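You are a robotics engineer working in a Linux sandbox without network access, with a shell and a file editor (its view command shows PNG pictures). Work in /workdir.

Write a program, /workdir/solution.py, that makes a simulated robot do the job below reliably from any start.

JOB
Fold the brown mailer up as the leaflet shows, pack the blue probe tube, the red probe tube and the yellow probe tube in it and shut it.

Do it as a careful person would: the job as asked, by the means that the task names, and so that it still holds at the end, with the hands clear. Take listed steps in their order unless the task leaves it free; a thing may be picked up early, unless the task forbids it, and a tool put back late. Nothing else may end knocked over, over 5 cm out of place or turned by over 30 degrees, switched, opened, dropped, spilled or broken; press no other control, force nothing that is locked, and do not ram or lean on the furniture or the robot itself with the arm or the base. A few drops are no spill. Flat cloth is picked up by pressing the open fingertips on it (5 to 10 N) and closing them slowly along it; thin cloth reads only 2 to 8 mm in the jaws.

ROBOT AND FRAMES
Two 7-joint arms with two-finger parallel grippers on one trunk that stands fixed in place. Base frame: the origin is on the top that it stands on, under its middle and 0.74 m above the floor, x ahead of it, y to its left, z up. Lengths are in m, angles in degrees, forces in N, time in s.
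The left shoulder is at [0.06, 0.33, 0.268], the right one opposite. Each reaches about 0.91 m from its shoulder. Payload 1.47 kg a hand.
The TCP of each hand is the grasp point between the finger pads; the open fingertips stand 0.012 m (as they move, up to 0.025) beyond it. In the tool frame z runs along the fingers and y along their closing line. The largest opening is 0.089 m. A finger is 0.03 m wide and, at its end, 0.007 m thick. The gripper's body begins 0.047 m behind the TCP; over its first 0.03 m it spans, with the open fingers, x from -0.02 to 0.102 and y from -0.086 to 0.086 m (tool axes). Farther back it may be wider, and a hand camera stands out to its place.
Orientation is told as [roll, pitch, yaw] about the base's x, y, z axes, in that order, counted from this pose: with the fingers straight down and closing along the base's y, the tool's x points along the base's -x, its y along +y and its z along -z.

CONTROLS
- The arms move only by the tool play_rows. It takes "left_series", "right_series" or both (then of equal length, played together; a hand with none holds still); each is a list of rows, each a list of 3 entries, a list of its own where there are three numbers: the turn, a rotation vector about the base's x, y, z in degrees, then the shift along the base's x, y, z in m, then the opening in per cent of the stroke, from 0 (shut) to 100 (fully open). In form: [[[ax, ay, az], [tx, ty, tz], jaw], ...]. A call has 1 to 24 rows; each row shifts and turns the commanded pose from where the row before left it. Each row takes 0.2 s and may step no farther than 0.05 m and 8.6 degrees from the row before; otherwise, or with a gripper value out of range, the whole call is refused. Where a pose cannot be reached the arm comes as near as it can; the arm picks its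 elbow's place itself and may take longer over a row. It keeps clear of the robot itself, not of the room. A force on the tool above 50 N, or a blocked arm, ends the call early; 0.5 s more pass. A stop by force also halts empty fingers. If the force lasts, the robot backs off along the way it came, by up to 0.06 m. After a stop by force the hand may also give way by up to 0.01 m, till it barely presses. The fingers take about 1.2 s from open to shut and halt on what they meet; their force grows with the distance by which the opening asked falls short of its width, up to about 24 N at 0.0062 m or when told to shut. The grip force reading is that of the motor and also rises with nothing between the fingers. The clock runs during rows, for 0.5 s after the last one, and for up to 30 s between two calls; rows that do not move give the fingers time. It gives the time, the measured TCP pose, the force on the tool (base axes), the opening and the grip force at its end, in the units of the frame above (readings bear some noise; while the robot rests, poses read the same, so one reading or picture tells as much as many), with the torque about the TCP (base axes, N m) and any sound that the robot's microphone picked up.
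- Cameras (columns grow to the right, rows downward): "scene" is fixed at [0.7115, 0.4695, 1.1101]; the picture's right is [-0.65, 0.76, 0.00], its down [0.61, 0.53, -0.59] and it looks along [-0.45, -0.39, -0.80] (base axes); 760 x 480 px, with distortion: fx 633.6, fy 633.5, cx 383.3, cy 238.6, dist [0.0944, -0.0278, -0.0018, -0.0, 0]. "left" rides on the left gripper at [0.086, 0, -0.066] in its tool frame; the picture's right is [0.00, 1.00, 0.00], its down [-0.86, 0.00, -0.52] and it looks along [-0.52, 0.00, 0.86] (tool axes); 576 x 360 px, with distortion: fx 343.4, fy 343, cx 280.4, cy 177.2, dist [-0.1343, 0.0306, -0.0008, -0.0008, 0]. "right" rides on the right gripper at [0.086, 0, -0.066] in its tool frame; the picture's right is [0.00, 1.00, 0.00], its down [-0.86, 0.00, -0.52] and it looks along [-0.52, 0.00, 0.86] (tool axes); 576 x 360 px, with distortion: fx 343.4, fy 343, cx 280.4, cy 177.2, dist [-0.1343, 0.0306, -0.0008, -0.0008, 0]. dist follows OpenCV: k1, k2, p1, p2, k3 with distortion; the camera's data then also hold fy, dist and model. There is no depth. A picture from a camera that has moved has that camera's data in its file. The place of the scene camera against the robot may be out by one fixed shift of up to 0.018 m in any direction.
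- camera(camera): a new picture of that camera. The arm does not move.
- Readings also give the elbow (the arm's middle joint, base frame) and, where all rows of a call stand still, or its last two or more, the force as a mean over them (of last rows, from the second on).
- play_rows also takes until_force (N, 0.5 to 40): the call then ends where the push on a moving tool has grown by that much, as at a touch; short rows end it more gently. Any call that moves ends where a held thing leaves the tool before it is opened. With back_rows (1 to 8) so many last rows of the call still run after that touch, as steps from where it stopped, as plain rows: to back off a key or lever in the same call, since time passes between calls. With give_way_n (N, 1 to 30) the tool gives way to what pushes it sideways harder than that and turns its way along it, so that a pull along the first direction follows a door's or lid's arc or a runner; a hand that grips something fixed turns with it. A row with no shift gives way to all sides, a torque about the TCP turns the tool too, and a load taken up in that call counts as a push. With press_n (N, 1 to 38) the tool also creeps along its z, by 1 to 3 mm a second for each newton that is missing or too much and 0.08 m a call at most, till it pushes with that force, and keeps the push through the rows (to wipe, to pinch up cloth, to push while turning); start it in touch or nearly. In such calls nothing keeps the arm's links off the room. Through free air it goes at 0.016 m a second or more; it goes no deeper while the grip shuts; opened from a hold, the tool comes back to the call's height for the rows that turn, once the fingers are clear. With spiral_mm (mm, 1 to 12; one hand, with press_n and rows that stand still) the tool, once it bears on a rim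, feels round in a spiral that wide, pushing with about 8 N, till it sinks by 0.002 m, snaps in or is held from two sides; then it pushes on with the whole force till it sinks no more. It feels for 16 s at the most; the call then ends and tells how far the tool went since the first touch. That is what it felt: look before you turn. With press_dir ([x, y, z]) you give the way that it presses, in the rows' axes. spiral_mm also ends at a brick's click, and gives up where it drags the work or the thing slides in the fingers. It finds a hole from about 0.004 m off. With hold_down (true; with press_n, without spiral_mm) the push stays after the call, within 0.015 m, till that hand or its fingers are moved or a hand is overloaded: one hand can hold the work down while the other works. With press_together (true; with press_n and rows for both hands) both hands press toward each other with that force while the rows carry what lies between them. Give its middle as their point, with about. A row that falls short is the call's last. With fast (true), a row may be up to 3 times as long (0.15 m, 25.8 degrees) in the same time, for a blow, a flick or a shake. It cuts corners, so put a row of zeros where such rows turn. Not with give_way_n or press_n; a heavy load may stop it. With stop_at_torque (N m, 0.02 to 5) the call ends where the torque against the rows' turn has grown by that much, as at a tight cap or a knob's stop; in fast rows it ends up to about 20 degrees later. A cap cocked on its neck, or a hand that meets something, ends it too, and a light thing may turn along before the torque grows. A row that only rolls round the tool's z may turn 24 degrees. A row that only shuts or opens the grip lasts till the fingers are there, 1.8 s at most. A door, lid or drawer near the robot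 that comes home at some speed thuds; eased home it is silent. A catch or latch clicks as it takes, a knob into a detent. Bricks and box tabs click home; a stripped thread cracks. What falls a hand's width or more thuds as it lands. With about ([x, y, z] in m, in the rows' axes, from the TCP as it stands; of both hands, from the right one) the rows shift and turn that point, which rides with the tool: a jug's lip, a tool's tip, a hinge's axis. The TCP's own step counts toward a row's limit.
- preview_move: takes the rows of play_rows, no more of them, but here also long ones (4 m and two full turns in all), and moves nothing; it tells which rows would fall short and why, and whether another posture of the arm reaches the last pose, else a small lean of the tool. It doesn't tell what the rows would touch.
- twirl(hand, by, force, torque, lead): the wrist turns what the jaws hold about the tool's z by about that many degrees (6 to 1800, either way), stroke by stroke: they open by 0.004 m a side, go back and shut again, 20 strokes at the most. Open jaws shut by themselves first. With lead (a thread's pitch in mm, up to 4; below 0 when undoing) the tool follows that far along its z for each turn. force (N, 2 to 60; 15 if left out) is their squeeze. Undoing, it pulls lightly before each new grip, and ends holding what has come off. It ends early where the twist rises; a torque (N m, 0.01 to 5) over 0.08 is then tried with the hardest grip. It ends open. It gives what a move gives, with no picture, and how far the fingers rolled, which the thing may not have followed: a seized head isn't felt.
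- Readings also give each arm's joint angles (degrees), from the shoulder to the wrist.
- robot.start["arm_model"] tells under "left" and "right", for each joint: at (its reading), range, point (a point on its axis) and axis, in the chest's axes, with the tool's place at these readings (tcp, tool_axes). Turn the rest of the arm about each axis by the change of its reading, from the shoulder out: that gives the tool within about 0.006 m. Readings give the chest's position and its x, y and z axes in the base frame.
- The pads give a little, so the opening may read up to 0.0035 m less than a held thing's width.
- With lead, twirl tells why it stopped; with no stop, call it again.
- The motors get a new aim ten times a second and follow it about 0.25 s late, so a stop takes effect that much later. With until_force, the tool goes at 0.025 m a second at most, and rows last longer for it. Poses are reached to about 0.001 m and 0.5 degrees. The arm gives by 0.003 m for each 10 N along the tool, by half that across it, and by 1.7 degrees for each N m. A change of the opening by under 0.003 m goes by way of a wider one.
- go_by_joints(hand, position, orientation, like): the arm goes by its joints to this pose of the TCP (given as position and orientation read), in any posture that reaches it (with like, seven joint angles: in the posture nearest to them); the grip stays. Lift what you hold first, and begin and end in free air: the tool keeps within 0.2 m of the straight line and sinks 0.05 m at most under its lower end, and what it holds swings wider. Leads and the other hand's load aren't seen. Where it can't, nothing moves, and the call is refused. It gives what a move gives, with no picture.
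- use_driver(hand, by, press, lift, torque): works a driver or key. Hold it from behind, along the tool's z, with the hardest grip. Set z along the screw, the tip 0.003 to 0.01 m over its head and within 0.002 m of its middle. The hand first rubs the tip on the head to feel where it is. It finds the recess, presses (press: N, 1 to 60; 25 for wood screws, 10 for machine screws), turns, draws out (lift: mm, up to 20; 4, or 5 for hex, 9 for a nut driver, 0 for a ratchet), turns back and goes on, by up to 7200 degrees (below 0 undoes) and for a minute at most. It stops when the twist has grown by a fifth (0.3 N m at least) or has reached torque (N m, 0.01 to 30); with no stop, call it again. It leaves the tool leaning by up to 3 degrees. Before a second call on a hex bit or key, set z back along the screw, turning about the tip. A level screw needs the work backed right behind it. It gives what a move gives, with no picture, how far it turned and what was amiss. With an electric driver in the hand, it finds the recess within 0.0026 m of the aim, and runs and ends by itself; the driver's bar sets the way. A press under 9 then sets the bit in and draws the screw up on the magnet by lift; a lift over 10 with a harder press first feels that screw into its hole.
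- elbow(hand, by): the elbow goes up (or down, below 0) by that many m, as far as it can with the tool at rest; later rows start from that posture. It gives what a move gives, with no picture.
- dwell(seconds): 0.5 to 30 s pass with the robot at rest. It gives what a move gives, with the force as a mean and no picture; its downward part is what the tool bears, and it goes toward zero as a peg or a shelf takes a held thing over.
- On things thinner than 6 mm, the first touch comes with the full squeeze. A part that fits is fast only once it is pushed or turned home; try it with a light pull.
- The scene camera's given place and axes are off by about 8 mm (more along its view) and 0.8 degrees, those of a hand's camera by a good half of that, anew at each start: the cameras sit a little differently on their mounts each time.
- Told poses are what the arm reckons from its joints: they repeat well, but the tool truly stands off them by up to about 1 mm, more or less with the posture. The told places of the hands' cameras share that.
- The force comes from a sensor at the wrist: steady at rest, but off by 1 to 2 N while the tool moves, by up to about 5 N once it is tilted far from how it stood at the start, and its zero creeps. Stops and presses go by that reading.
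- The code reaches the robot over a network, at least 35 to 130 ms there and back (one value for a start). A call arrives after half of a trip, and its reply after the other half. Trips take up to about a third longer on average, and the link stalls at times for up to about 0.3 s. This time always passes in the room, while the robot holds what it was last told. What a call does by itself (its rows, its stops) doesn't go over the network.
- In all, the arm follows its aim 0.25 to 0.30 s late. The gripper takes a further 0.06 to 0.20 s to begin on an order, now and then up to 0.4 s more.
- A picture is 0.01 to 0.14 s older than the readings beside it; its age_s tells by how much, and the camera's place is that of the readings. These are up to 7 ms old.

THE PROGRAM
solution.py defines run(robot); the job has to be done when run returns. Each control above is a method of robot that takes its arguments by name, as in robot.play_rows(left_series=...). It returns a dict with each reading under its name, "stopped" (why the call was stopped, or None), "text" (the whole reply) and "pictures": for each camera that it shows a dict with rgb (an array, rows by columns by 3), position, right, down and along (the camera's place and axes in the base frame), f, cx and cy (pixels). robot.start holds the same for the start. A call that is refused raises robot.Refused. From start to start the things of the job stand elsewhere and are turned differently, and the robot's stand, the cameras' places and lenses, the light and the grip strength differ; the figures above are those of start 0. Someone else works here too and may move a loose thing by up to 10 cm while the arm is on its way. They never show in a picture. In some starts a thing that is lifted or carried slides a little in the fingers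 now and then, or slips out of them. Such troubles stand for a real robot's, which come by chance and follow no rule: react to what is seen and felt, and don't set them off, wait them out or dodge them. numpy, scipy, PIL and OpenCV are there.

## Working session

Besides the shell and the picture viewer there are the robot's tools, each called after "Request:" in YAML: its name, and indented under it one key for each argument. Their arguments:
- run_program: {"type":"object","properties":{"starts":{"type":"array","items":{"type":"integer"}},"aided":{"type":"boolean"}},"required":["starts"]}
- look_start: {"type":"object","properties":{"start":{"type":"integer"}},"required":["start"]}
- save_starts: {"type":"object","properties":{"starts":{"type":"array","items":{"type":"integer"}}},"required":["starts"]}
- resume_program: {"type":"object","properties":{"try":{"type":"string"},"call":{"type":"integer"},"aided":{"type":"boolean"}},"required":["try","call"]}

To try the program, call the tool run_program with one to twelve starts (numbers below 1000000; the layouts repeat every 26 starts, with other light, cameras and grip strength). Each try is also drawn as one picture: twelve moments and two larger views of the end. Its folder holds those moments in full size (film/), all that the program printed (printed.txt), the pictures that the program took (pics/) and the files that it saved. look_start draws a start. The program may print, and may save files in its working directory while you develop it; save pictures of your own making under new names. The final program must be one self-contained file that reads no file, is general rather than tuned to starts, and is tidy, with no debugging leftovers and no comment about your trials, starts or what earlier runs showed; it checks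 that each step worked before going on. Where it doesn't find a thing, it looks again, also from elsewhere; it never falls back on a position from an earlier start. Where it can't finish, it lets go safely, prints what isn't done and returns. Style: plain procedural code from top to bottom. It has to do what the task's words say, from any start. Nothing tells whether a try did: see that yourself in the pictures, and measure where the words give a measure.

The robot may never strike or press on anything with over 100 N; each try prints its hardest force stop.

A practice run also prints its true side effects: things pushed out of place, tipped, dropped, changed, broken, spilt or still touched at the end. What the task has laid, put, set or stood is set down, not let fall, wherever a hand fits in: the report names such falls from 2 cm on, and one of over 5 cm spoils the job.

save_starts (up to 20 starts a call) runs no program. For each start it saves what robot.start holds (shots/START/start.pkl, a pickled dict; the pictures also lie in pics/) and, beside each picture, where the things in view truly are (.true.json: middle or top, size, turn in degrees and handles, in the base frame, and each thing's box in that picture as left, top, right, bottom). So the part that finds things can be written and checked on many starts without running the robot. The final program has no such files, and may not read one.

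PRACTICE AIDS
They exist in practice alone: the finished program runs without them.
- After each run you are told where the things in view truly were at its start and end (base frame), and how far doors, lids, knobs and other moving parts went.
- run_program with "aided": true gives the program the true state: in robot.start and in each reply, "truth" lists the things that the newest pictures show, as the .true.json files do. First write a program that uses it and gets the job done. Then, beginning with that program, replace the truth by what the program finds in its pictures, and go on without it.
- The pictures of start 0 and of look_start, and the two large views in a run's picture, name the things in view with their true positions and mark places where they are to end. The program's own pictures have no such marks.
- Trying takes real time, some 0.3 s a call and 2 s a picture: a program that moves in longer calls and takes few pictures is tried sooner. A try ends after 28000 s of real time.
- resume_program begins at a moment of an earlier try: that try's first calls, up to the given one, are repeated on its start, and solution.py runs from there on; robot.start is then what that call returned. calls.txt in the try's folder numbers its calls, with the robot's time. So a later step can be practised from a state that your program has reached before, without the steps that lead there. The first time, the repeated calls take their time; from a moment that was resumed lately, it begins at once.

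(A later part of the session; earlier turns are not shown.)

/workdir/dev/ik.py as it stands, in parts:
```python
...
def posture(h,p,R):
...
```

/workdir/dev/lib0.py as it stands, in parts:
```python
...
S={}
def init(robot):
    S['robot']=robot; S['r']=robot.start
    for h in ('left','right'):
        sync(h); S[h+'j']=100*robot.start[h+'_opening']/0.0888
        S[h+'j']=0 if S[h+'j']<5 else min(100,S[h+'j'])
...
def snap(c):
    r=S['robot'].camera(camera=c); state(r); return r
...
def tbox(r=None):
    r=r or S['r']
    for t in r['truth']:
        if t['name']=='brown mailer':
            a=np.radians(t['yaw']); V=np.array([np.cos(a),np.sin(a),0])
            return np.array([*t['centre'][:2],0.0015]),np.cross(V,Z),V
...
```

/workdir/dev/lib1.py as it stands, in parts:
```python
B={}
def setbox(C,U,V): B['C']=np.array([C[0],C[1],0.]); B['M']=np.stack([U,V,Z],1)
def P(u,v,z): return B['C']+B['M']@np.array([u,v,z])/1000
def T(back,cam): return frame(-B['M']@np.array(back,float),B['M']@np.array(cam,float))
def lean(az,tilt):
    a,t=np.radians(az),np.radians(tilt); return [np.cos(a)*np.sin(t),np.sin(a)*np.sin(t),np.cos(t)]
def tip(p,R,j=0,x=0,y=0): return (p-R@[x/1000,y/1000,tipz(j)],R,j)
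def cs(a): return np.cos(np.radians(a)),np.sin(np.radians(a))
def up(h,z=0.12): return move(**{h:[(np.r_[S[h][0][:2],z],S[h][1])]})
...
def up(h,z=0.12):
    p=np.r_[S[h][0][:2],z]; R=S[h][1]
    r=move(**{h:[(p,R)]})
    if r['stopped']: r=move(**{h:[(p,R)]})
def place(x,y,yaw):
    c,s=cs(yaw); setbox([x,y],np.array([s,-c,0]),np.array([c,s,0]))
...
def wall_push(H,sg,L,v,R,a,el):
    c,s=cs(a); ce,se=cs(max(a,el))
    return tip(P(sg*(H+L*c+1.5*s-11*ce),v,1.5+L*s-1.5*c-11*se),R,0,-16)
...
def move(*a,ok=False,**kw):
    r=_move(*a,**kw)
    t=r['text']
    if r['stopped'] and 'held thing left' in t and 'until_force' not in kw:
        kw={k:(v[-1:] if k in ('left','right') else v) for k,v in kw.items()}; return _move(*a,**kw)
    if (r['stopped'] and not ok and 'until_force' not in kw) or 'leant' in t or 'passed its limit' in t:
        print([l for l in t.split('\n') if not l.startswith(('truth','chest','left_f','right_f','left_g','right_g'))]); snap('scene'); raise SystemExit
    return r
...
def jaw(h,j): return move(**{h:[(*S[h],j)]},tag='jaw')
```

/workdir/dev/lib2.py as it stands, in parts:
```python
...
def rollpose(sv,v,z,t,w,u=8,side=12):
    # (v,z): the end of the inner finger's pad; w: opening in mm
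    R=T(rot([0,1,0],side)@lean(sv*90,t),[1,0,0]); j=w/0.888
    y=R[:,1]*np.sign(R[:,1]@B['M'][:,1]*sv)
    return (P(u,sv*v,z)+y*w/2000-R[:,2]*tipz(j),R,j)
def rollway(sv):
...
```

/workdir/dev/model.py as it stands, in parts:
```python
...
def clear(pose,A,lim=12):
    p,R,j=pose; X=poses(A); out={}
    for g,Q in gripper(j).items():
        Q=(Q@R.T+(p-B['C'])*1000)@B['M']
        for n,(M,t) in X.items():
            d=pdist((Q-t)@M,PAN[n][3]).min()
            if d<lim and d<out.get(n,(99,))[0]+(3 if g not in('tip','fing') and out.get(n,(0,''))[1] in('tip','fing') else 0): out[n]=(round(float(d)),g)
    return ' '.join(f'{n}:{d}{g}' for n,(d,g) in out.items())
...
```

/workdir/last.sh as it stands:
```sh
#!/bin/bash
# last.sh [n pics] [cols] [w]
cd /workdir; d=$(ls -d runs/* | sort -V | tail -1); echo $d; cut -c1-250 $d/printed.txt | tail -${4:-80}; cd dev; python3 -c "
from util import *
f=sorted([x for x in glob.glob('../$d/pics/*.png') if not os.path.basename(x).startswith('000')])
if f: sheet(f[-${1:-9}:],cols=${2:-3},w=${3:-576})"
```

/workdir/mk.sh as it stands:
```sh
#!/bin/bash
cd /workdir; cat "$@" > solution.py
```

Request:
resume_program:
  try: "runs/021_start5"
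  call: 106
  aided: true

```text
start 5: the program ran to its end; ended at 167 s after 14 calls; force stops 0; side effects: mailer is still touched; picture: runs/022_start5/film.png
truly, at the start (base frame, m): brown mailer middle [0.27, 0.134, 0.002], turned 90.0 degrees; blue probe tube middle [0.093, -0.12, 0.009], turned -179.0 degrees; red probe tube middle [0.178, -0.173, 0.009], turned 173.0 degrees; yellow probe tube middle [0.231, -0.255, 0.009], turned 178.0 degrees; brown mailer front wall middle [0.348, 0.133, 0.002], turned to -0.0 degrees (shut 90.0, open 0.0); brown mailer left front ear middle [0.347, -0.004, 0.002], turned to -0.0 degrees (shut 90.0, open 0.0); brown mailer right front ear middle [0.347, 0.271, 0.002], turned to -0.0 degrees (shut 90.0, open 0.0); brown mailer left outer wall middle [0.27, -0.015, 0.002], turned to -0.0 degrees (shut 90.0, open 0.0); brown mailer left wall top middle [0.27, -0.048, 0.002], turned to 0.0 degrees (shut 90.0, open 0.0); brown mailer left inner wall middle [0.27, -0.08, 0.002], turned to 0.0 degrees (shut 90.0, open 0.0); brown mailer right outer wall middle [0.27, 0.283, 0.002], turned to -0.0 degrees (shut 90.0, open 0.0); brown mailer back wall middle [0.191, 0.134, 0.002], turned to -0.0 degrees (shut 90.0, open 0.0); brown mailer left back ear middle [0.193, -0.004, 0.002], turned to 0.0 degrees (shut 90.0, open 0.0); brown mailer right wall top middle [0.27, 0.315, 0.002], turned to 0.0 degrees (shut 90.0, open 0.0); brown mailer right inner wall middle [0.27, 0.347, 0.002], turned to 0.0 degrees (shut 90.0, open 0.0); brown mailer lid middle [0.115, 0.134, 0.002], turned to -0.0 degrees (shut 90.0, open 0.0)
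truly, at the end (base frame, m): brown mailer middle [0.268, 0.154, 0.002], turned 0.0 degrees; blue probe tube middle [0.093, -0.12, 0.009], turned -179.0 degrees; brown mailer inside top [0.268, 0.158, 0.003], turned 0.0 degrees; red probe tube middle [0.178, -0.173, 0.009], turned 173.0 degrees; yellow probe tube middle [0.231, -0.255, 0.009], turned 178.0 degrees; brown mailer front wall middle [0.269, 0.098, 0.03], turned to 76.8 degrees (shut 90.0, open 0.0); brown mailer right inner wall middle [0.399, 0.155, 0.065], turned to 71.4 degrees (shut 90.0, open 0.0); brown mailer left front ear middle [0.132, 0.097, 0.029], turned to -0.6 degrees (shut 90.0, open 0.0); brown mailer back wall middle [0.268, 0.209, 0.03], turned to 76.9 degrees (shut 90.0, open 0.0); brown mailer right lid wing middle [0.397, 0.227, 0.105], turned to 0.1 degrees (shut 90.0, open 0.0); brown mailer left outer wall middle [0.119, 0.152, 0.002], turned to 0.1 degrees (shut 90.0, open 0.0); brown mailer right wall top middle [0.426, 0.155, 0.051], turned to 35.4 degrees (shut 90.0, open 0.0); brown mailer left back ear middle [0.131, 0.208, 0.029], turned to -0.4 degrees (shut 90.0, open 0.0); brown mailer right front ear middle [0.386, 0.12, 0.034], turned to 87.6 degrees (shut 90.0, open 0.0); brown mailer right outer wall middle [0.407, 0.155, 0.024], turned to 50.5 degrees (shut 90.0, open 0.0); brown mailer left wall top middle [0.087, 0.152, 0.002], turned to 0.0 degrees (shut 90.0, open 0.0)
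truly, parts that move: brown mailer front wall turns from 90 (shut) to 0 (open) degrees: -0 at the start, -0 to 84.8 on the way, 76.8 at the end; brown mailer left front ear turns from 90 (shut) to 0 (open) degrees: -0 at the start, -0.7 to -0 on the way, -0.6 at the end; brown mailer right front ear turns from 90 (shut) to 0 (open) degrees: -0 at the start, -0.7 to 162 on the way, 87.6 at the end; brown mailer left outer wall turns from 90 (shut) to 0 (open) degrees: -0 at the start, -0 to 0.1 on the way, 0.1 at the end; brown mailer left wall top turns from 90 (shut) to 0 (open) degrees: 0 at the start, 0 to 0 on the way, 0 at the end; brown mailer left inner wall turns from 90 (shut) to 0 (open) degrees: 0 at the start, 0 to 0 on the way, 0 at the end; brown mailer right outer wall turns from 90 (shut) to 0 (open) degrees: -0 at the start, -0 to 94 on the way, 50.5 at the end; brown mailer back wall turns from 90 (shut) to 0 (open) degrees: -0 at the start, -0 to 84.6 on the way, 76.9 at the end
     M [0.266, 0.154, 0.002] yaw 1.0 tilt 0, bw=76, fw=76, rbe=90, rfe=90, riw=119, row=90, rwt=61 F [-2.7, -0.7, 0.1] [-1.7, -2.8, 20.5]
[156.0]  l:[0.382, 0.1423, 0.0392] F[-4.6, 1.1, 7.3] o0.0092 
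     M [0.267, 0.154, 0.001] yaw 1.0 tilt 0, bw=76, fw=76, rbe=90, rfe=90, riw=121, row=90, rwt=59 F [-4.6, 1.1, 7.3] [-1.7, -2.7, 20.3]
[158.2]  l:[0.3825, 0.1419, 0.0392] F[-6.1, 2.4, 12.6] o0.0092 
     M [0.267, 0.154, 0.001] yaw 1.0 tilt 0, bw=76, fw=76, rbe=90, rfe=90, riw=121, row=90, rwt=59 F [-6.1, 2.4, 12.6] [-1.0, -2.5, 20.1]
[160.5]  l:[0.3832, 0.1412, 0.0393] F[-7.3, 2.5, 19.3] o0.0092 
     M [0.268, 0.154, 0.001] yaw 1.0 tilt 0, bw=77, fw=76, rbe=90, rfe=90, riw=120, row=90, rwt=59 F [-7.3, 2.5, 19.3] [-0.4, -2.1, 19.9]
[162.8]  l:[0.3838, 0.1399, 0.0361] F[-9.9, 4.0, 28.9] o0.0092 
     M [0.268, 0.153, 0.001] yaw 0.0 tilt 0, bw=77, fw=77, rbe=90, rfe=90, riw=120, row=90, rwt=60 F [-9.9, 4.0, 28.9] [0.7, -2.0, 19.7]
[164.9] jaw l:[0.3838, 0.14, 0.0365] F[-0.7, -0.2, 0.3] o0.0264 
     M [0.268, 0.154, 0.001] yaw 0.0 tilt 0, bw=77, fw=77, rbe=90, rfe=90, riw=117, row=90, rwt=52 F [-0.7, -0.2, 0.3] [0.7, -2.0, 19.6]
[166.4]  l:[0.3821, 0.142, 0.139] F[-0.3, -0.1, -0.5] o0.026 
     M [0.268, 0.154, 0.002] yaw 0.0 tilt 0, bw=77, fw=77, rbe=86, rfe=88, riw=71, row=50, rwt=35 F [-0.3, -0.1, -0.5] [0.9, -1.8, 19.4]
     M [0.268, 0.154, 0.002] yaw 0.0 tilt 0, bw=77, fw=77, rfe=88, riw=71, row=50, rwt=35 F [-0.3, -0.1, -0.5] [0.9, -1.8, 19.4]
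```

```bash
cd /workdir; head -16 runs/018_start5/calls.txt; cat > dev/e15.py <<'E'
def run(robot):
    init(robot); S['q']=2; S['leftj']=0
    setbox(*tbox(snap('scene'))); R=T(lean(0,42),[1,0,0])
    front=lambda a:wall_push(49,1,58.5,25,R,a,48)
    for d in (22,30,30):
        robot.dwell(seconds=d); snap('scene')
        move(left=[front(a) for a in np.linspace(145,70,8)]); snap('scene')
        robot.dwell(seconds=20); snap('scene')
        move(left=[front(a) for a in np.linspace(70,150,8)])
E
./mk.sh dev/lib0.py dev/ik.py dev/lib1.py dev/lib2.py dev/e15.py
```

```text
1 4.0 s go_by_joints
2 5.8 s go_by_joints
3 7.8 s play_rows
4 9.0 s play_rows
5 10.3 s play_rows
6 11.9 s play_rows
7 13.9 s play_rows
8 19.3 s play_rows
9 19.4 s camera
10 27.9 s dwell
11 31.3 s play_rows
12 31.4 s camera
13 32.8 s play_rows
14 36.4 s play_rows
15 37.3 s elbow
16 38.9 s play_rows
```

Request:
resume_program:
  try: "runs/018_start5"
  call: 10
  aided: true

```text
start 5: the program ran to its end; ended at 187 s after 22 calls; force stops 0; side effects: mailer is still touched; mailer front is still touched; picture: runs/023_start5/film.png
truly, at the start (base frame, m): brown mailer middle [0.27, 0.134, 0.002], turned 90.0 degrees; blue probe tube middle [0.093, -0.12, 0.009], turned -179.0 degrees; red probe tube middle [0.178, -0.173, 0.009], turned 173.0 degrees; yellow probe tube middle [0.231, -0.255, 0.009], turned 178.0 degrees; brown mailer front wall middle [0.348, 0.133, 0.002], turned to -0.0 degrees (shut 90.0, open 0.0); brown mailer left front ear middle [0.347, -0.004, 0.002], turned to -0.0 degrees (shut 90.0, open 0.0); brown mailer right front ear middle [0.347, 0.271, 0.002], turned to -0.0 degrees (shut 90.0, open 0.0); brown mailer left outer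 wall middle [0.27, -0.015, 0.002], turned to -0.0 degrees (shut 90.0, open 0.0); brown mailer left wall top middle [0.27, -0.048, 0.002], turned to 0.0 degrees (shut 90.0, open 0.0); brown mailer left inner wall middle [0.27, -0.08, 0.002], turned to 0.0 degrees (shut 90.0, open 0.0); brown mailer right outer wall middle [0.27, 0.283, 0.002], turned to -0.0 degrees (shut 90.0, open 0.0); brown mailer back wall middle [0.191, 0.134, 0.002], turned to -0.0 degrees (shut 90.0, open 0.0); brown mailer left back ear middle [0.193, -0.004, 0.002], turned to 0.0 degrees (shut 90.0, open 0.0); brown mailer right wall top middle [0.27, 0.315, 0.002], turned to 0.0 degrees (shut 90.0, open 0.0); brown mailer right inner wall middle [0.27, 0.347, 0.002], turned to 0.0 degrees (shut 90.0, open 0.0); brown mailer lid middle [0.115, 0.134, 0.002], turned to -0.0 degrees (shut 90.0, open 0.0)
truly, at the end (base frame, m): brown mailer middle [0.27, 0.136, 0.002], turned 90.0 degrees; blue probe tube middle [0.093, -0.12, 0.009], turned -179.0 degrees; brown mailer inside top [0.266, 0.136, 0.003], turned 90.0 degrees; red probe tube middle [0.178, -0.173, 0.009], turned 173.0 degrees; yellow probe tube middle [0.231, -0.255, 0.009], turned 178.0 degrees; brown mailer front wall middle [0.296, 0.136, 0.02], turned to 140.2 degrees (shut 90.0, open 0.0); brown mailer back wall middle [0.191, 0.136, 0.002], turned to 0.2 degrees (shut 90.0, open 0.0); brown mailer right front ear middle [0.3, 0.273, 0.022], turned to -10.2 degrees (shut 90.0, open 0.0); brown mailer lid middle [0.114, 0.137, 0.002], turned to -0.1 degrees (shut 90.0, open 0.0); brown mailer right outer wall middle [0.27, 0.285, 0.002], turned to 0.1 degrees (shut 90.0, open 0.0); brown mailer left back ear middle [0.192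, -0.001, 0.002], turned to 0.0 degrees (shut 90.0, open 0.0); brown mailer left front ear middle [0.299, -0.001, 0.022], turned to -10.2 degrees (shut 90.0, open 0.0); brown mailer left outer wall middle [0.269, -0.013, 0.002], turned to 0.1 degrees (shut 90.0, open 0.0); brown mailer right wall top middle [0.27, 0.318, 0.002], turned to -0.0 degrees (shut 90.0, open 0.0); brown mailer right lid wing middle [0.114, 0.266, 0.002], turned to -0.0 degrees (shut 90.0, open 0.0); brown mailer left lid wing middle [0.114, 0.007, 0.002], turned to -0.0 degrees (shut 90.0, open 0.0)
truly, parts that move: brown mailer front wall turns from 90 (shut) to 0 (open) degrees: -0 at the start, -0 to 140.8 on the way, 140.2 at the end; brown mailer left front ear turns from 90 (shut) to 0 (open) degrees: -0 at the start, -12.4 to -0 on the way, -10.2 at the end; brown mailer right front ear turns from 90 (shut) to 0 (open) degrees: -0 at the start, -12.4 to -0 on the way, -10.2 at the end; brown mailer left outer wall turns from 90 (shut) to 0 (open) degrees: -0 at the start, -0 to 0.1 on the way, 0.1 at the end; brown mailer left wall top turns from 90 (shut) to 0 (open) degrees: 0 at the start, 0 to 0 on the way, -0 at the end; brown mailer left inner wall turns from 90 (shut) to 0 (open) degrees: 0 at the start, 0 to 0 on the way, 0 at the end; brown mailer right outer wall turns from 90 (shut) to 0 (open) degrees: -0 at the start, -0 to 0.1 on the way, 0.1 at the end; brown mailer back wall turns from 90 (shut) to 0 (open) degrees: -0 at the start, -0 to 0.4 on the way, 0.2 at the end
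     M [0.27, 0.135, 0.002] yaw 90.0 tilt 0, fw=139, lfe=-9, rfe=-9 F [6.0, 1.9, 15.0] [-3.4, -4.5, 21.8]
     M [0.27, 0.135, 0.002] yaw 90.0 tilt 0, fw=139, lfe=-9, rfe=-9 F [6.0, 1.9, 15.0] [-3.4, -4.5, 21.8]
     M [0.27, 0.135, 0.002] yaw 90.0 tilt 0, fw=83 F [0.1, 0.0, 0.1] [-3.8, -4.1, 21.8]
     M [0.27, 0.136, 0.002] yaw 90.0 tilt 0, fw=83 F [0.1, 0.0, 0.1] [-3.8, -4.1, 21.8]
     M [0.27, 0.135, 0.002] yaw 90.0 tilt 0, fw=141, lfe=-12, rfe=-12 F [11.5, 5.2, 29.5] [-2.9, -4.1, 21.1]
     M [0.27, 0.136, 0.002] yaw 90.0 tilt 0, fw=84 F [0.2, -0.2, 0.2] [-4.3, -4.5, 21.4]
     M [0.27, 0.136, 0.002] yaw 90.0 tilt 0, fw=84 F [0.2, -0.2, 0.2] [-4.3, -4.5, 21.4]
     M [0.269, 0.136, 0.002] yaw 90.0 tilt 0, fw=140, lfe=-12, rfe=-12 F [10.8, 5.0, 28.9] [-3.8, -4.0, 20.8]
     M [0.269, 0.136, 0.002] yaw 90.0 tilt 0, fw=84 F [-0.1, -0.2, -0.3] [-4.5, -3.9, 21.0]
     M [0.27, 0.136, 0.002] yaw 90.0 tilt 0, fw=84 F [-0.1, -0.2, -0.3] [-4.5, -3.9, 21.0]
```

```bash
cd /workdir; sed -n 80,92p runs/021_start5/calls.txt; cat > dev/e16.py <<'E'
def run(robot):
    init(robot); S['q']=2; S['leftj']=0
    setbox(*tbox(snap('scene')))
    R=T(lean(0,10),[1,0,0])
    move(left=[tip(P(0,130,90),R),tip(P(0,116,70),R)]); snap('left')
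    move(left=[tip(P(0,116,48),R)],step=0.01); snap('left')
    move(left=[tip(P(0,116,42),R)],step=0.01); snap('left')
    robot.dwell(seconds=10)
    move(left=[tip(P(0,116,90),R)]); snap('left')
    W=rollway(1); W=[rollpose(1,*w) for w in W]
    move(left=[rollpose(1,230,60,30,45),rollpose(1,265,20,30,45),rollpose(1,262,-30,35,45),W[0]])
    for a,b in ((1,15),(15,18),(18,20),(20,22),(22,23)):
        move(left=W[a:b],step=0.01); snap('left')
    S['q']=0
    move(left=[rollpose(1,110,16,0,11)]*3); snap('left')
    move(left=[rollpose(1,110,16,0,11)[:2]+(8.5,)]*3); snap('left')
    jaw('left',30); snap('left'); up('left',0.15); snap('left'); snap('scene')
E
./mk.sh dev/lib0.py dev/ik.py dev/lib1.py dev/lib2.py dev/e16.py
```

```text
80 124.5 s camera
81 127.2 s play_rows
82 127.3 s camera
83 129.9 s play_rows
84 130.0 s camera
85 133.6 s dwell
86 136.2 s play_rows
87 136.2 s camera
88 136.3 s camera
89 139.0 s play_rows
90 139.1 s camera
91 141.9 s play_rows
92 141.9 s camera
```

Request:
resume_program:
  try: "runs/021_start5"
  call: 88
  aided: true

```text
start 5: the program ran to its end; ended at 174 s after 31 calls; force stops 0; side effects: mailer is still touched; picture: runs/024_start5/film.png
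truly, at the start (base frame, m): brown mailer middle [0.27, 0.134, 0.002], turned 90.0 degrees; blue probe tube middle [0.093, -0.12, 0.009], turned -179.0 degrees; red probe tube middle [0.178, -0.173, 0.009], turned 173.0 degrees; yellow probe tube middle [0.231, -0.255, 0.009], turned 178.0 degrees; brown mailer front wall middle [0.348, 0.133, 0.002], turned to -0.0 degrees (shut 90.0, open 0.0); brown mailer left front ear middle [0.347, -0.004, 0.002], turned to -0.0 degrees (shut 90.0, open 0.0); brown mailer right front ear middle [0.347, 0.271, 0.002], turned to -0.0 degrees (shut 90.0, open 0.0); brown mailer left outer wall middle [0.27, -0.015, 0.002], turned to -0.0 degrees (shut 90.0, open 0.0); brown mailer left wall top middle [0.27, -0.048, 0.002], turned to 0.0 degrees (shut 90.0, open 0.0); brown mailer left inner wall middle [0.27, -0.08, 0.002], turned to 0.0 degrees (shut 90.0, open 0.0); brown mailer right outer wall middle [0.27, 0.283, 0.002], turned to -0.0 degrees (shut 90.0, open 0.0); brown mailer back wall middle [0.191, 0.134, 0.002], turned to -0.0 degrees (shut 90.0, open 0.0); brown mailer left back ear middle [0.193, -0.004, 0.002], turned to 0.0 degrees (shut 90.0, open 0.0); brown mailer right wall top middle [0.27, 0.315, 0.002], turned to 0.0 degrees (shut 90.0, open 0.0); brown mailer right inner wall middle [0.27, 0.347, 0.002], turned to 0.0 degrees (shut 90.0, open 0.0); brown mailer lid middle [0.115, 0.134, 0.002], turned to -0.0 degrees (shut 90.0, open 0.0)
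truly, at the end (base frame, m): brown mailer middle [0.267, 0.154, 0.002], turned 1.0 degrees; blue probe tube middle [0.093, -0.12, 0.009], turned -179.0 degrees; brown mailer inside top [0.267, 0.158, 0.003], turned 1.0 degrees; red probe tube middle [0.178, -0.173, 0.009], turned 173.0 degrees; yellow probe tube middle [0.231, -0.255, 0.009], turned 178.0 degrees; brown mailer front wall middle [0.268, 0.096, 0.029], turned to 71.1 degrees (shut 90.0, open 0.0); brown mailer right inner wall middle [0.399, 0.156, 0.068], turned to 67.3 degrees (shut 90.0, open 0.0); brown mailer left front ear middle [0.131, 0.094, 0.028], turned to -0.6 degrees (shut 90.0, open 0.0); brown mailer back wall middle [0.266, 0.211, 0.03], turned to 74.0 degrees (shut 90.0, open 0.0); brown mailer left outer wall middle [0.118, 0.152, 0.002], turned to 0.1 degrees (shut 90.0, open 0.0); brown mailer right lid wing middle [0.395, 0.234, 0.104], turned to 0.1 degrees (shut 90.0, open 0.0); brown mailer left back ear middle [0.129, 0.209, 0.028], turned to -0.4 degrees (shut 90.0, open 0.0); brown mailer right wall top middle [0.424, 0.156, 0.051], turned to 33.6 degrees (shut 90.0, open 0.0); brown mailer right front ear middle [0.384, 0.118, 0.035], turned to 89.0 degrees (shut 90.0, open 0.0); brown mailer left wall top middle [0.085, 0.151, 0.002], turned to 0.0 degrees (shut 90.0, open 0.0); brown mailer right outer wall middle [0.405, 0.156, 0.025], turned to 50.9 degrees (shut 90.0, open 0.0)
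truly, parts that move: brown mailer front wall turns from 90 (shut) to 0 (open) degrees: -0 at the start, -0 to 84.8 on the way, 71.1 at the end; brown mailer left front ear turns from 90 (shut) to 0 (open) degrees: -0 at the start, -0.7 to -0 on the way, -0.6 at the end; brown mailer right front ear turns from 90 (shut) to 0 (open) degrees: -0 at the start, -0.7 to 162 on the way, 89 at the end; brown mailer left outer wall turns from 90 (shut) to 0 (open) degrees: -0 at the start, -0 to 0.1 on the way, 0.1 at the end; brown mailer left wall top turns from 90 (shut) to 0 (open) degrees: 0 at the start, 0 to 0 on the way, 0 at the end; brown mailer left inner wall turns from 90 (shut) to 0 (open) degrees: 0 at the start, 0 to 0 on the way, 0 at the end; brown mailer right outer wall turns from 90 (shut) to 0 (open) degrees: -0 at the start, -0 to 95.3 on the way, 50.9 at the end; brown mailer back wall turns from 90 (shut) to 0 (open) degrees: -0 at the start, -0 to 84.6 on the way, 74 at the end
     M [0.266, 0.153, 0.001] yaw 1.0 tilt 0, bw=76, fw=76, rbe=86, rfe=93 F [-0.1, 0.0, -0.1] [-2.4, -3.7, 20.7]
     M [0.266, 0.153, 0.001] yaw 1.0 tilt 0, bw=76, fw=76, rbe=86, rfe=93 F [-0.2, -0.2, 0.0] [-2.0, -3.3, 20.6]
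     M [0.266, 0.153, 0.001] yaw 1.0 tilt 0, bw=76, fw=73, rbe=86, rfe=93 F [-0.1, 0.6, 0.7] [-2.4, -3.3, 21.0]
     M [0.266, 0.153, 0.001] yaw 1.0 tilt 0, bw=75, fw=72, rbe=86, rfe=94 F [-0.1, 2.4, 3.7] [-2.3, -3.4, 20.9]
     M [0.266, 0.153, 0.001] yaw 1.0 tilt 0, bw=74, fw=72, rbe=86, rfe=93 F [-0.4, 0.2, 0.1] [-1.9, -3.1, 20.4]
     M [0.267, 0.154, 0.001] yaw 1.0 tilt 0, bw=74, fw=72, rbe=110, rfe=106, riw=13, row=95, rwt=25 F [1.3, 0.3, 2.6] [-1.6, -2.7, 20.6]
     M [0.267, 0.154, 0.001] yaw 1.0 tilt 0, bw=74, fw=71, rbe=111, rfe=107, riw=28, row=95, rwt=62 F [0.6, 0.6, 3.7] [-1.7, -2.9, 20.5]
     M [0.267, 0.154, 0.001] yaw 1.0 tilt 0, bw=74, fw=71, rbe=89, rfe=89, riw=78, row=88, rwt=66 F [-1.1, -0.9, 1.3] [-1.9, -2.5, 20.6]
     M [0.267, 0.154, 0.001] yaw 1.0 tilt 0, bw=74, fw=71, rbe=89, rfe=89, riw=101, row=89, rwt=63 F [-1.8, -1.0, 3.0] [-1.5, -2.6, 20.0]
     M [0.267, 0.154, 0.001] yaw 1.0 tilt 0, bw=74, fw=71, rbe=90, rfe=89, riw=109, row=90, rwt=61 F [-2.9, 0.6, 5.7] [-1.4, -2.4, 20.2]
[169.3]  l:[0.3804, 0.1413, 0.0406] F[-5.8, -0.3, 7.2] o0.0137 
     M [0.267, 0.154, 0.001] yaw 1.0 tilt 0, bw=74, fw=71, rbe=90, rfe=89, riw=114, row=90, rwt=60 F [-5.8, -0.3, 7.2] [-1.2, -2.3, 20.1]
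[170.7]  l:[0.3819, 0.1416, 0.0404] F[-2.2, -0.5, 3.9] o0.01 
     M [0.267, 0.154, 0.001] yaw 1.0 tilt 0, bw=74, fw=71, rbe=90, rfe=90, riw=121, row=90, rwt=58 F [-2.2, -0.5, 3.9] [-1.4, -2.6, 20.1]
[172.4] jaw l:[0.3815, 0.1417, 0.0407] F[-1.4, -0.3, 0.8] o0.0271 
     M [0.267, 0.154, 0.001] yaw 1.0 tilt 0, bw=74, fw=71, rbe=90, rfe=90, riw=118, row=90, rwt=50 F [-1.4, -0.3, 0.8] [-1.2, -2.4, 20.1]
[173.9]  l:[0.3821, 0.142, 0.1489] F[0.0, -0.6, 0.0] o0.0268 
     M [0.267, 0.154, 0.002] yaw 1.0 tilt 0, bw=74, fw=71, rbe=86, rfe=89, riw=67, rwt=34 F [0.0, -0.6, 0.0] [-0.9, -2.4, 19.6]
     M [0.267, 0.154, 0.002] yaw 1.0 tilt 0, bw=74, fw=71, rfe=89, riw=67, row=51, rwt=34 F [0.0, -0.6, 0.0] [-0.9, -2.4, 19.6]
```

```bash
cd /workdir; cat >> dev/lib2.py <<'E'
def wallpose(sv,su,a,v=100,z=38):
    R=T(lean(sv*(90-su*32),55),lean(sv*(-su*32),90)); c,s=cs(a)
    Rl=B['M'].T@R; n=np.array([su*s,0,-c])
    pts=np.array([[x,y,0] for x in(-16,16) for y in(-7,7)])@Rl.T; k=pts[np.argmin(pts@n)]
    return tip(P(*(np.array([su*(49+z*c),sv*v,1.5+z*s])+1.5*n-k)),R,0)
E
cd dev; cat > m1.py <<'E'
from model import *
exec(open('lib2.py').read())
place(0.265,0.15,0)
for su in (1,-1):
  for a in (55,70,80,93):
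    p=wallpose(1,su,a); A=dict(fw=76,bw=76); A['be+']=A['fe+']=88; A['fw' if su>0 else 'bw']=max(a,76)
    q=posture('left',p[0],p[1]); print(su,a,clear(p,A,20),q[0].round(),round(q[1],4))
E
python3 m1.py; cd ..; cat > dev/e16.py <<'E'
def run(robot):
    init(robot); S['q']=2; S['leftj']=0
    setbox(*tbox(snap('scene')))
    for su in (1,-1):
        p=wallpose(1,su,50); o=(p[0]+B['M'][:,1]*0.07+Z*0.02,p[1])
        move(left=[o,p,wallpose(1,su,75),wallpose(1,su,93)],step=0.015); snap('left')
        robot.dwell(seconds=5)
        move(left=[p,o]); snap('left')
    W=rollway(1); W=[rollpose(1,*w) for w in W]
    move(left=[rollpose(1,230,60,30,45),rollpose(1,265,20,30,45),rollpose(1,262,-30,35,45),W[0]])
    for a,b in ((1,15),(15,18),(18,20),(20,22),(22,23)):
        move(left=W[a:b],step=0.01); snap('left')
    S['q']=0
    move(left=[rollpose(1,110,16,0,11)]*3); snap('left')
    move(left=[rollpose(1,110,16,0,11)[:2]+(8.5,)]*3); snap('left')
    jaw('left',30); snap('left'); up('left',0.15); snap('left'); snap('scene')
E
./mk.sh dev/lib0.py dev/ik.py dev/lib1.py dev/lib2.py dev/e16.py
```

```text
1 55 fw:13fing fe+:17fing [ 37.  53.   1.  77.   5. 105. -85.] 0.0
1 70 fw:4fing fe+:8fing [ 37.  51.   1.  79.   4. 105. -85.] 0.0
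1 80 fw:0tip fe+:6fing [ 36.  50.   1.  80.   4. 104. -86.] 0.0
1 93 fw:0tip fe+:8tip [ 36.  49.   1.  82.   3. 103. -86.] 0.0
-1 55 bw:13fing be+:17fing lid:11link wg+:5body [ -7.  31.   4. 117.  22.  83. -73.] 0.0
-1 70 bw:4fing lid:6link be+:8fing wg+:-1body [ -6.  30.   4. 118.  23.  83. -73.] 0.0
-1 80 bw:0tip lid:6link be+:6fing wg+:-1body [ -5.  30.   4. 118.  24.  83. -72.] 0.0
-1 93 bw:0tip lid:9fing be+:8tip wg+:10fing [ -4.  30.   5. 118.  24.  83. -72.] 0.0
```

Request:
resume_program:
  try: "runs/021_start5"
  call: 88
  aided: true

```text
start 5: the program ran to its end; ended at 182 s after 32 calls; force stops 0; side effects: mailer is still touched; picture: runs/025_start5/film.png
truly, at the start (base frame, m): brown mailer middle [0.27, 0.134, 0.002], turned 90.0 degrees; blue probe tube middle [0.093, -0.12, 0.009], turned -179.0 degrees; red probe tube middle [0.178, -0.173, 0.009], turned 173.0 degrees; yellow probe tube middle [0.231, -0.255, 0.009], turned 178.0 degrees; brown mailer front wall middle [0.348, 0.133, 0.002], turned to -0.0 degrees (shut 90.0, open 0.0); brown mailer left front ear middle [0.347, -0.004, 0.002], turned to -0.0 degrees (shut 90.0, open 0.0); brown mailer right front ear middle [0.347, 0.271, 0.002], turned to -0.0 degrees (shut 90.0, open 0.0); brown mailer left outer wall middle [0.27, -0.015, 0.002], turned to -0.0 degrees (shut 90.0, open 0.0); brown mailer left wall top middle [0.27, -0.048, 0.002], turned to 0.0 degrees (shut 90.0, open 0.0); brown mailer left inner wall middle [0.27, -0.08, 0.002], turned to 0.0 degrees (shut 90.0, open 0.0); brown mailer right outer wall middle [0.27, 0.283, 0.002], turned to -0.0 degrees (shut 90.0, open 0.0); brown mailer back wall middle [0.191, 0.134, 0.002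], turned to -0.0 degrees (shut 90.0, open 0.0); brown mailer left back ear middle [0.193, -0.004, 0.002], turned to 0.0 degrees (shut 90.0, open 0.0); brown mailer right wall top middle [0.27, 0.315, 0.002], turned to 0.0 degrees (shut 90.0, open 0.0); brown mailer right inner wall middle [0.27, 0.347, 0.002], turned to 0.0 degrees (shut 90.0, open 0.0); brown mailer lid middle [0.115, 0.134, 0.002], turned to -0.0 degrees (shut 90.0, open 0.0)
truly, at the end (base frame, m): brown mailer middle [0.267, 0.155, 0.002], turned 1.0 degrees; blue probe tube middle [0.093, -0.12, 0.009], turned -179.0 degrees; brown mailer inside top [0.267, 0.159, 0.003], turned 1.0 degrees; red probe tube middle [0.178, -0.173, 0.009], turned 173.0 degrees; yellow probe tube middle [0.231, -0.255, 0.009], turned 178.0 degrees; brown mailer front wall middle [0.268, 0.102, 0.031], turned to 82.2 degrees (shut 90.0, open 0.0); brown mailer left front ear middle [0.131, 0.099, 0.029], turned to -0.6 degrees (shut 90.0, open 0.0); brown mailer right lid wing middle [0.395, 0.219, 0.107], turned to 1.4 degrees (shut 90.0, open 0.0); brown mailer right wall top middle [0.383, 0.157, 0.062], turned to 72.1 degrees (shut 90.0, open 0.0); brown mailer back wall middle [0.266, 0.207, 0.031], turned to 82.5 degrees (shut 90.0, open 0.0); brown mailer left outer wall middle [0.118, 0.151, 0.002], turned to 0.1 degrees (shut 90.0, open 0.0); brown mailer left back ear middle [0.129, 0.204, 0.029], turned to -0.4 degrees (shut 90.0, open 0.0); brown mailer right inner wall middle [0.379, 0.157, 0.034], turned to 106.9 degrees (shut 90.0, open 0.0); brown mailer right front ear middle [0.384, 0.125, 0.032], turned to 89.4 degrees (shut 90.0, open 0.0); brown mailer right outer wall middle [0.386, 0.157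, 0.031], turned to 89.7 degrees (shut 90.0, open 0.0); brown mailer lid middle [0.266, 0.217, 0.107], turned to 0.8 degrees (shut 90.0, open 0.0)
truly, parts that move: brown mailer front wall turns from 90 (shut) to 0 (open) degrees: -0 at the start, -0 to 88.7 on the way, 82.2 at the end; brown mailer left front ear turns from 90 (shut) to 0 (open) degrees: -0 at the start, -0.7 to -0 on the way, -0.6 at the end; brown mailer right front ear turns from 90 (shut) to 0 (open) degrees: -0 at the start, -0 to 95.4 on the way, 89.4 at the end; brown mailer left outer wall turns from 90 (shut) to 0 (open) degrees: -0 at the start, -0 to 0.1 on the way, 0.1 at the end; brown mailer left wall top turns from 90 (shut) to 0 (open) degrees: 0 at the start, 0 to 0 on the way, 0 at the end; brown mailer left inner wall turns from 90 (shut) to 0 (open) degrees: 0 at the start, 0 to 0 on the way, 0 at the end; brown mailer right outer wall turns from 90 (shut) to 0 (open) degrees: -0 at the start, -0 to 91 on the way, 89.7 at the end; brown mailer back wall turns from 90 (shut) to 0 (open) degrees: -0 at the start, -0 to 91.9 on the way, 82.5 at the end
     M [0.266, 0.153, 0.001] yaw 1.0 tilt 0, bw=76, fw=76, rbe=86, rfe=93 F [-0.1, 0.0, -0.1] [-2.4, -3.7, 20.7]
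     M [0.266, 0.153, 0.001] yaw 1.0 tilt 0, bw=76, fw=89, rbe=86, rfe=93 F [-0.4, -1.8, -0.3] [-2.2, -3.3, 21.3]
     M [0.266, 0.154, 0.002] yaw 1.0 tilt 0, bw=76, fw=82, rbe=86, rfe=93 F [0.2, -0.4, -0.1] [-2.0, -3.0, 20.8]
     M [0.266, 0.154, 0.002] yaw 1.0 tilt 0, bw=92, fw=82, rbe=86, rfe=93, rlw=2 F [-0.9, 1.2, 0.2] [-2.0, -2.9, 20.3]
     M [0.266, 0.154, 0.002] yaw 1.0 tilt 0, bw=83, fw=82, rbe=86 F [-0.1, -0.4, 0.3] [-1.6, -2.7, 20.3]
     M [0.266, 0.154, 0.001] yaw 1.0 tilt 0, bw=82, fw=82, rbe=96, rfe=95, riw=13, row=91, rwt=35 F [1.8, 0.2, 1.6] [-1.4, -2.3, 19.9]
     M [0.266, 0.154, 0.001] yaw 1.0 tilt 0, bw=82, fw=82, rbe=96, rfe=95, riw=11, row=91, rwt=83 F [0.5, -0.7, 1.7] [-1.6, -2.5, 20.1]
     M [0.266, 0.154, 0.001] yaw 1.0 tilt 0, bw=83, fw=82, rbe=92, rfe=92, riw=53, row=90, rwt=88 F [-1.1, 0.3, 2.0] [-1.6, -2.3, 20.1]
     M [0.266, 0.154, 0.001] yaw 1.0 tilt 0, bw=83, fw=82, rbe=90, rfe=90, riw=76, row=89, rwt=88 F [-0.7, -0.5, 3.5] [-1.6, -2.5, 20.1]
     M [0.267, 0.154, 0.001] yaw 1.0 tilt 0, bw=83, fw=82, rbe=89, rfe=89, riw=82, row=89, rwt=84 F [-5.1, 1.1, 13.4] [-1.5, -2.2, 19.6]
[176.2]  l:[0.38, 0.1406, 0.0435] F[-7.2, 1.0, 13.6] o0.0156 
     M [0.267, 0.154, 0.001] yaw 1.0 tilt 0, bw=82, fw=82, rbe=89, rfe=89, riw=98, row=89, rwt=74 F [-7.2, 1.0, 13.6] [-1.0, -2.1, 19.7]
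[178.2]  l:[0.3829, 0.1407, 0.0426] F[-0.3, -1.6, 6.7] o0.0092 
     M [0.267, 0.155, 0.001] yaw 1.0 tilt 0, bw=82, fw=82, rbe=90, rfe=90, riw=109, row=90, rwt=71 F [-0.3, -1.6, 6.7] [-1.0, -2.1, 19.8]
[179.9] jaw l:[0.3829, 0.1407, 0.0426] F[-0.2, -0.2, -0.1] o0.0264 
     M [0.267, 0.155, 0.002] yaw 1.0 tilt 0, bw=82, fw=82, rbe=89, rfe=89, riw=107, row=90, rwt=72 F [-0.2, -0.2, -0.1] [-0.9, -1.9, 19.8]
[181.3]  l:[0.381, 0.1419, 0.149] F[-0.4, -0.6, -0.2] o0.0264 
     M [0.267, 0.155, 0.002] yaw 1.0 tilt 0, bw=82, fw=82, rfe=89, riw=107, row=90, rwt=72 F [-0.4, -0.6, -0.2] [-0.9, -1.9, 19.4]
     M [0.267, 0.155, 0.002] yaw 1.0 tilt 0, bw=82, fw=82, rfe=89, riw=107, row=90, rwt=72 F [-0.4, -0.6, -0.2] [-0.9, -1.9, 19.4]
```

```bash
cd /workdir; tail -3 runs/025_start5/calls.txt; cat > dev/e17.py <<'E'
def run(robot):
    init(robot); S['q']=0; S['leftj']=30
    setbox(*tbox(snap('scene')))
    R=T(lean(0,10),[1,0,0])
    move(left=[tip(P(0,114,90),R),tip(P(0,114,74),R)]); snap('left')
    move(left=[tip(P(0,114,58),R)],step=0.004,until_force=2); snap('left')
    for f in (8,15,25):
        r=move(left=[S['left']]*6,press_n=f,press_dir=[0,0,-1]); snap('left')
    print([k for k in r.keys()])
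    up('left',0.15); snap('left')
    move(left=[(P(20,60,170),T(lean(0,10),[0,-1,0]))]); snap('left')
E
./mk.sh dev/lib0.py dev/ik.py dev/lib1.py dev/lib2.py dev/e17.py
```

```text
118 181.3 s play_rows
119 181.4 s camera
120 181.5 s camera
```

Request:
resume_program:
  try: "runs/025_start5"
  call: 120
  aided: true

```text
start 5: the program ran to its end; ended at 194 s after 15 calls; force stops 0; side effects: mailer is still touched; picture: runs/026_start5/film.png
truly, at the start (base frame, m): brown mailer middle [0.27, 0.134, 0.002], turned 90.0 degrees; blue probe tube middle [0.093, -0.12, 0.009], turned -179.0 degrees; red probe tube middle [0.178, -0.173, 0.009], turned 173.0 degrees; yellow probe tube middle [0.231, -0.255, 0.009], turned 178.0 degrees; brown mailer front wall middle [0.348, 0.133, 0.002], turned to -0.0 degrees (shut 90.0, open 0.0); brown mailer left front ear middle [0.347, -0.004, 0.002], turned to -0.0 degrees (shut 90.0, open 0.0); brown mailer right front ear middle [0.347, 0.271, 0.002], turned to -0.0 degrees (shut 90.0, open 0.0); brown mailer left outer wall middle [0.27, -0.015, 0.002], turned to -0.0 degrees (shut 90.0, open 0.0); brown mailer left wall top middle [0.27, -0.048, 0.002], turned to 0.0 degrees (shut 90.0, open 0.0); brown mailer left inner wall middle [0.27, -0.08, 0.002], turned to 0.0 degrees (shut 90.0, open 0.0); brown mailer right outer wall middle [0.27, 0.283, 0.002], turned to -0.0 degrees (shut 90.0, open 0.0); brown mailer back wall middle [0.191, 0.134, 0.002], turned to -0.0 degrees (shut 90.0, open 0.0); brown mailer left back ear middle [0.193, -0.004, 0.002], turned to 0.0 degrees (shut 90.0, open 0.0); brown mailer right wall top middle [0.27, 0.315, 0.002], turned to 0.0 degrees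 (shut 90.0, open 0.0); brown mailer right inner wall middle [0.27, 0.347, 0.002], turned to 0.0 degrees (shut 90.0, open 0.0); brown mailer lid middle [0.115, 0.134, 0.002], turned to -0.0 degrees (shut 90.0, open 0.0)
truly, at the end (base frame, m): brown mailer middle [0.268, 0.154, 0.002], turned 1.0 degrees; blue probe tube middle [0.093, -0.12, 0.009], turned -179.0 degrees; brown mailer inside top [0.268, 0.158, 0.003], turned 1.0 degrees; red probe tube middle [0.178, -0.173, 0.009], turned 173.0 degrees; yellow probe tube middle [0.231, -0.255, 0.009], turned 178.0 degrees; brown mailer front wall middle [0.269, 0.101, 0.031], turned to 82.3 degrees (shut 90.0, open 0.0); brown mailer left front ear middle [0.131, 0.099, 0.029], turned to -0.6 degrees (shut 90.0, open 0.0); brown mailer back wall middle [0.267, 0.207, 0.031], turned to 82.5 degrees (shut 90.0, open 0.0); brown mailer left outer wall middle [0.119, 0.152, 0.002], turned to 0.1 degrees (shut 90.0, open 0.0); brown mailer right wall top middle [0.384, 0.156, 0.061], turned to 86.4 degrees (shut 90.0, open 0.0); brown mailer left back ear middle [0.13, 0.205, 0.029], turned to -0.4 degrees (shut 90.0, open 0.0); brown mailer right lid wing middle [0.396, 0.218, 0.107], turned to 1.4 degrees (shut 90.0, open 0.0); brown mailer tuck flap middle [0.267, 0.224, 0.18], turned to 1.1 degrees (shut 90.0, open 0.0); brown mailer lid middle [0.267, 0.216, 0.107], turned to 0.8 degrees (shut 90.0, open 0.0); brown mailer left wall top middle [0.086, 0.151, 0.002], turned to 0.0 degrees (shut 90.0, open 0.0); brown mailer right inner wall middle [0.38, 0.156, 0.032], turned to 92.9 degrees (shut 90.0, open 0.0)
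truly, parts that move: brown mailer front wall turns from 90 (shut) to 0 (open) degrees: -0 at the start, -0 to 88.7 on the way, 82.3 at the end; brown mailer left front ear turns from 90 (shut) to 0 (open) degrees: -0 at the start, -0.7 to -0 on the way, -0.6 at the end; brown mailer right front ear turns from 90 (shut) to 0 (open) degrees: -0 at the start, -0 to 95.4 on the way, 89.4 at the end; brown mailer left outer wall turns from 90 (shut) to 0 (open) degrees: -0 at the start, -0 to 0.1 on the way, 0.1 at the end; brown mailer left wall top turns from 90 (shut) to 0 (open) degrees: 0 at the start, 0 to 0 on the way, 0 at the end; brown mailer left inner wall turns from 90 (shut) to 0 (open) degrees: 0 at the start, 0 to 0 on the way, 0 at the end; brown mailer right outer wall turns from 90 (shut) to 0 (open) degrees: -0 at the start, -0 to 91 on the way, 89.4 at the end; brown mailer back wall turns from 90 (shut) to 0 (open) degrees: -0 at the start, -0 to 91.9 on the way, 82.5 at the end
[0.3808, 0.1526, 0.0898] F[-0.3, -0.5, 0.0] o0.0 
     M [0.267, 0.155, 0.002] yaw 1.0 tilt 0, bw=82, fw=82, rfe=89, riw=99, row=90, rwt=80 F [-0.3, -0.5, 0.0] [-1.2, -1.5, 19.5]
[186.1]  l:[0.3823, 0.1521, 0.0882] F[-3.1, 0.4, 8.9] o0.0 ['heard: click']
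     M [0.267, 0.155, 0.001] yaw 1.0 tilt 0, bw=82, fw=82, rfe=89, riw=98, row=90, rwt=81 F [-3.1, 0.4, 8.9] [-0.8, -1.6, 19.3]
[188.0]  l:[0.3826, 0.1517, 0.0877] F[-4.9, 1.5, 14.1] o0.0 
     M [0.267, 0.154, 0.001] yaw 1.0 tilt 0, bw=82, fw=82, rfe=89, riw=95, row=89, rwt=84 F [-4.9, 1.5, 14.1] [-0.7, -1.6, 19.1]
[189.9]  l:[0.3829, 0.1512, 0.0873] F[-7.0, 4.3, 25.0] o0.0 
     M [0.268, 0.154, 0.001] yaw 1.0 tilt 0, bw=82, fw=82, rfe=89, riw=93, row=89, rwt=86 F [-7.0, 4.3, 25.0] [-0.3, -1.6, 19.2]
['stopped', 'text', 'time_s', 'left_position', 'left_orientation', 'left_contact_force', 'left_mean force', 'left_ft_torque', 'left_opening', 'left_gripper_force', 'left_joint angles', 'left_elbow', 'right_position', 'right_orientation', 'right_contact_force', 'right_mean force', 'right_still pressing with', 'right_ft_torque', 'right_opening', 'right_gripper_force', 'right_joint angles', 'right_elbow', "left joints allow a turn about the tool's z of", 'chest position', 'chest axes', 'truth', 'pictures']
[191.2]  l:[0.381, 0.1527, 0.14] F[0.0, -0.5, 0.3] o0.0 
     M [0.268, 0.154, 0.002] yaw 1.0 tilt 0, bw=82, fw=82, rfe=89, riw=93, row=89, rwt=86 F [0.0, -0.5, 0.3] [0.3, -1.6, 19.1]
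[193.6]  l:[0.3437, 0.1424, 0.153] F[-0.4, 0.2, -0.1] o0.0 ['left hand out of reach, approached as far as the arm can: row 9 (row 9: the arm would meet the other']
['time_s: 193.6', 'left_position: [0.3437, 0.1424, 0.153]', 'left_orientation: [8.9, -5.0, 29.1]', 'left_contact_force: [-0.4, 0.2, -0.1]', 'left_opening: 0.0', 'left_joint angles: [31.9, -14.4, 6.0, 144.2, -7.9, 56.7, -108.1]', 'left_elbow: [0.0381, 0.3369, 0.5647]', 'left hand out of reach, approached as far as the arm can: row 9 (row 9: the arm would meet the other arm; short by 0.004 m and 6.0 degrees)', 'right_position: [0.2082, 0.1391, 0.0291]', 'right_orientation: [-0.5, -10.7, 90.0]', 'right_contact_force: [0.1, -1.6, 19.5]', 'right_still pressing with: 20', 'right_opening: 0.0', 'right_joint angles: [75.6, 19.4, -2.9, 133.1, 12.1, 17.5, 151.7]', 'right_elbow: [0.0988, -0.188, 0.527]', "left joints allow a turn about the tool's z of: [0.0, -320.0]"]
     M [0.268, 0.154, 0.002] yaw 1.0 tilt 0, bw=82, fw=82, riw=93, rwt=86 F [-0.4, 0.2, -0.1] [0.1, -1.6, 19.5]
```

```bash
cd /workdir; ./last.sh 4 2 576 0
```

```text
runs/026_start5
```

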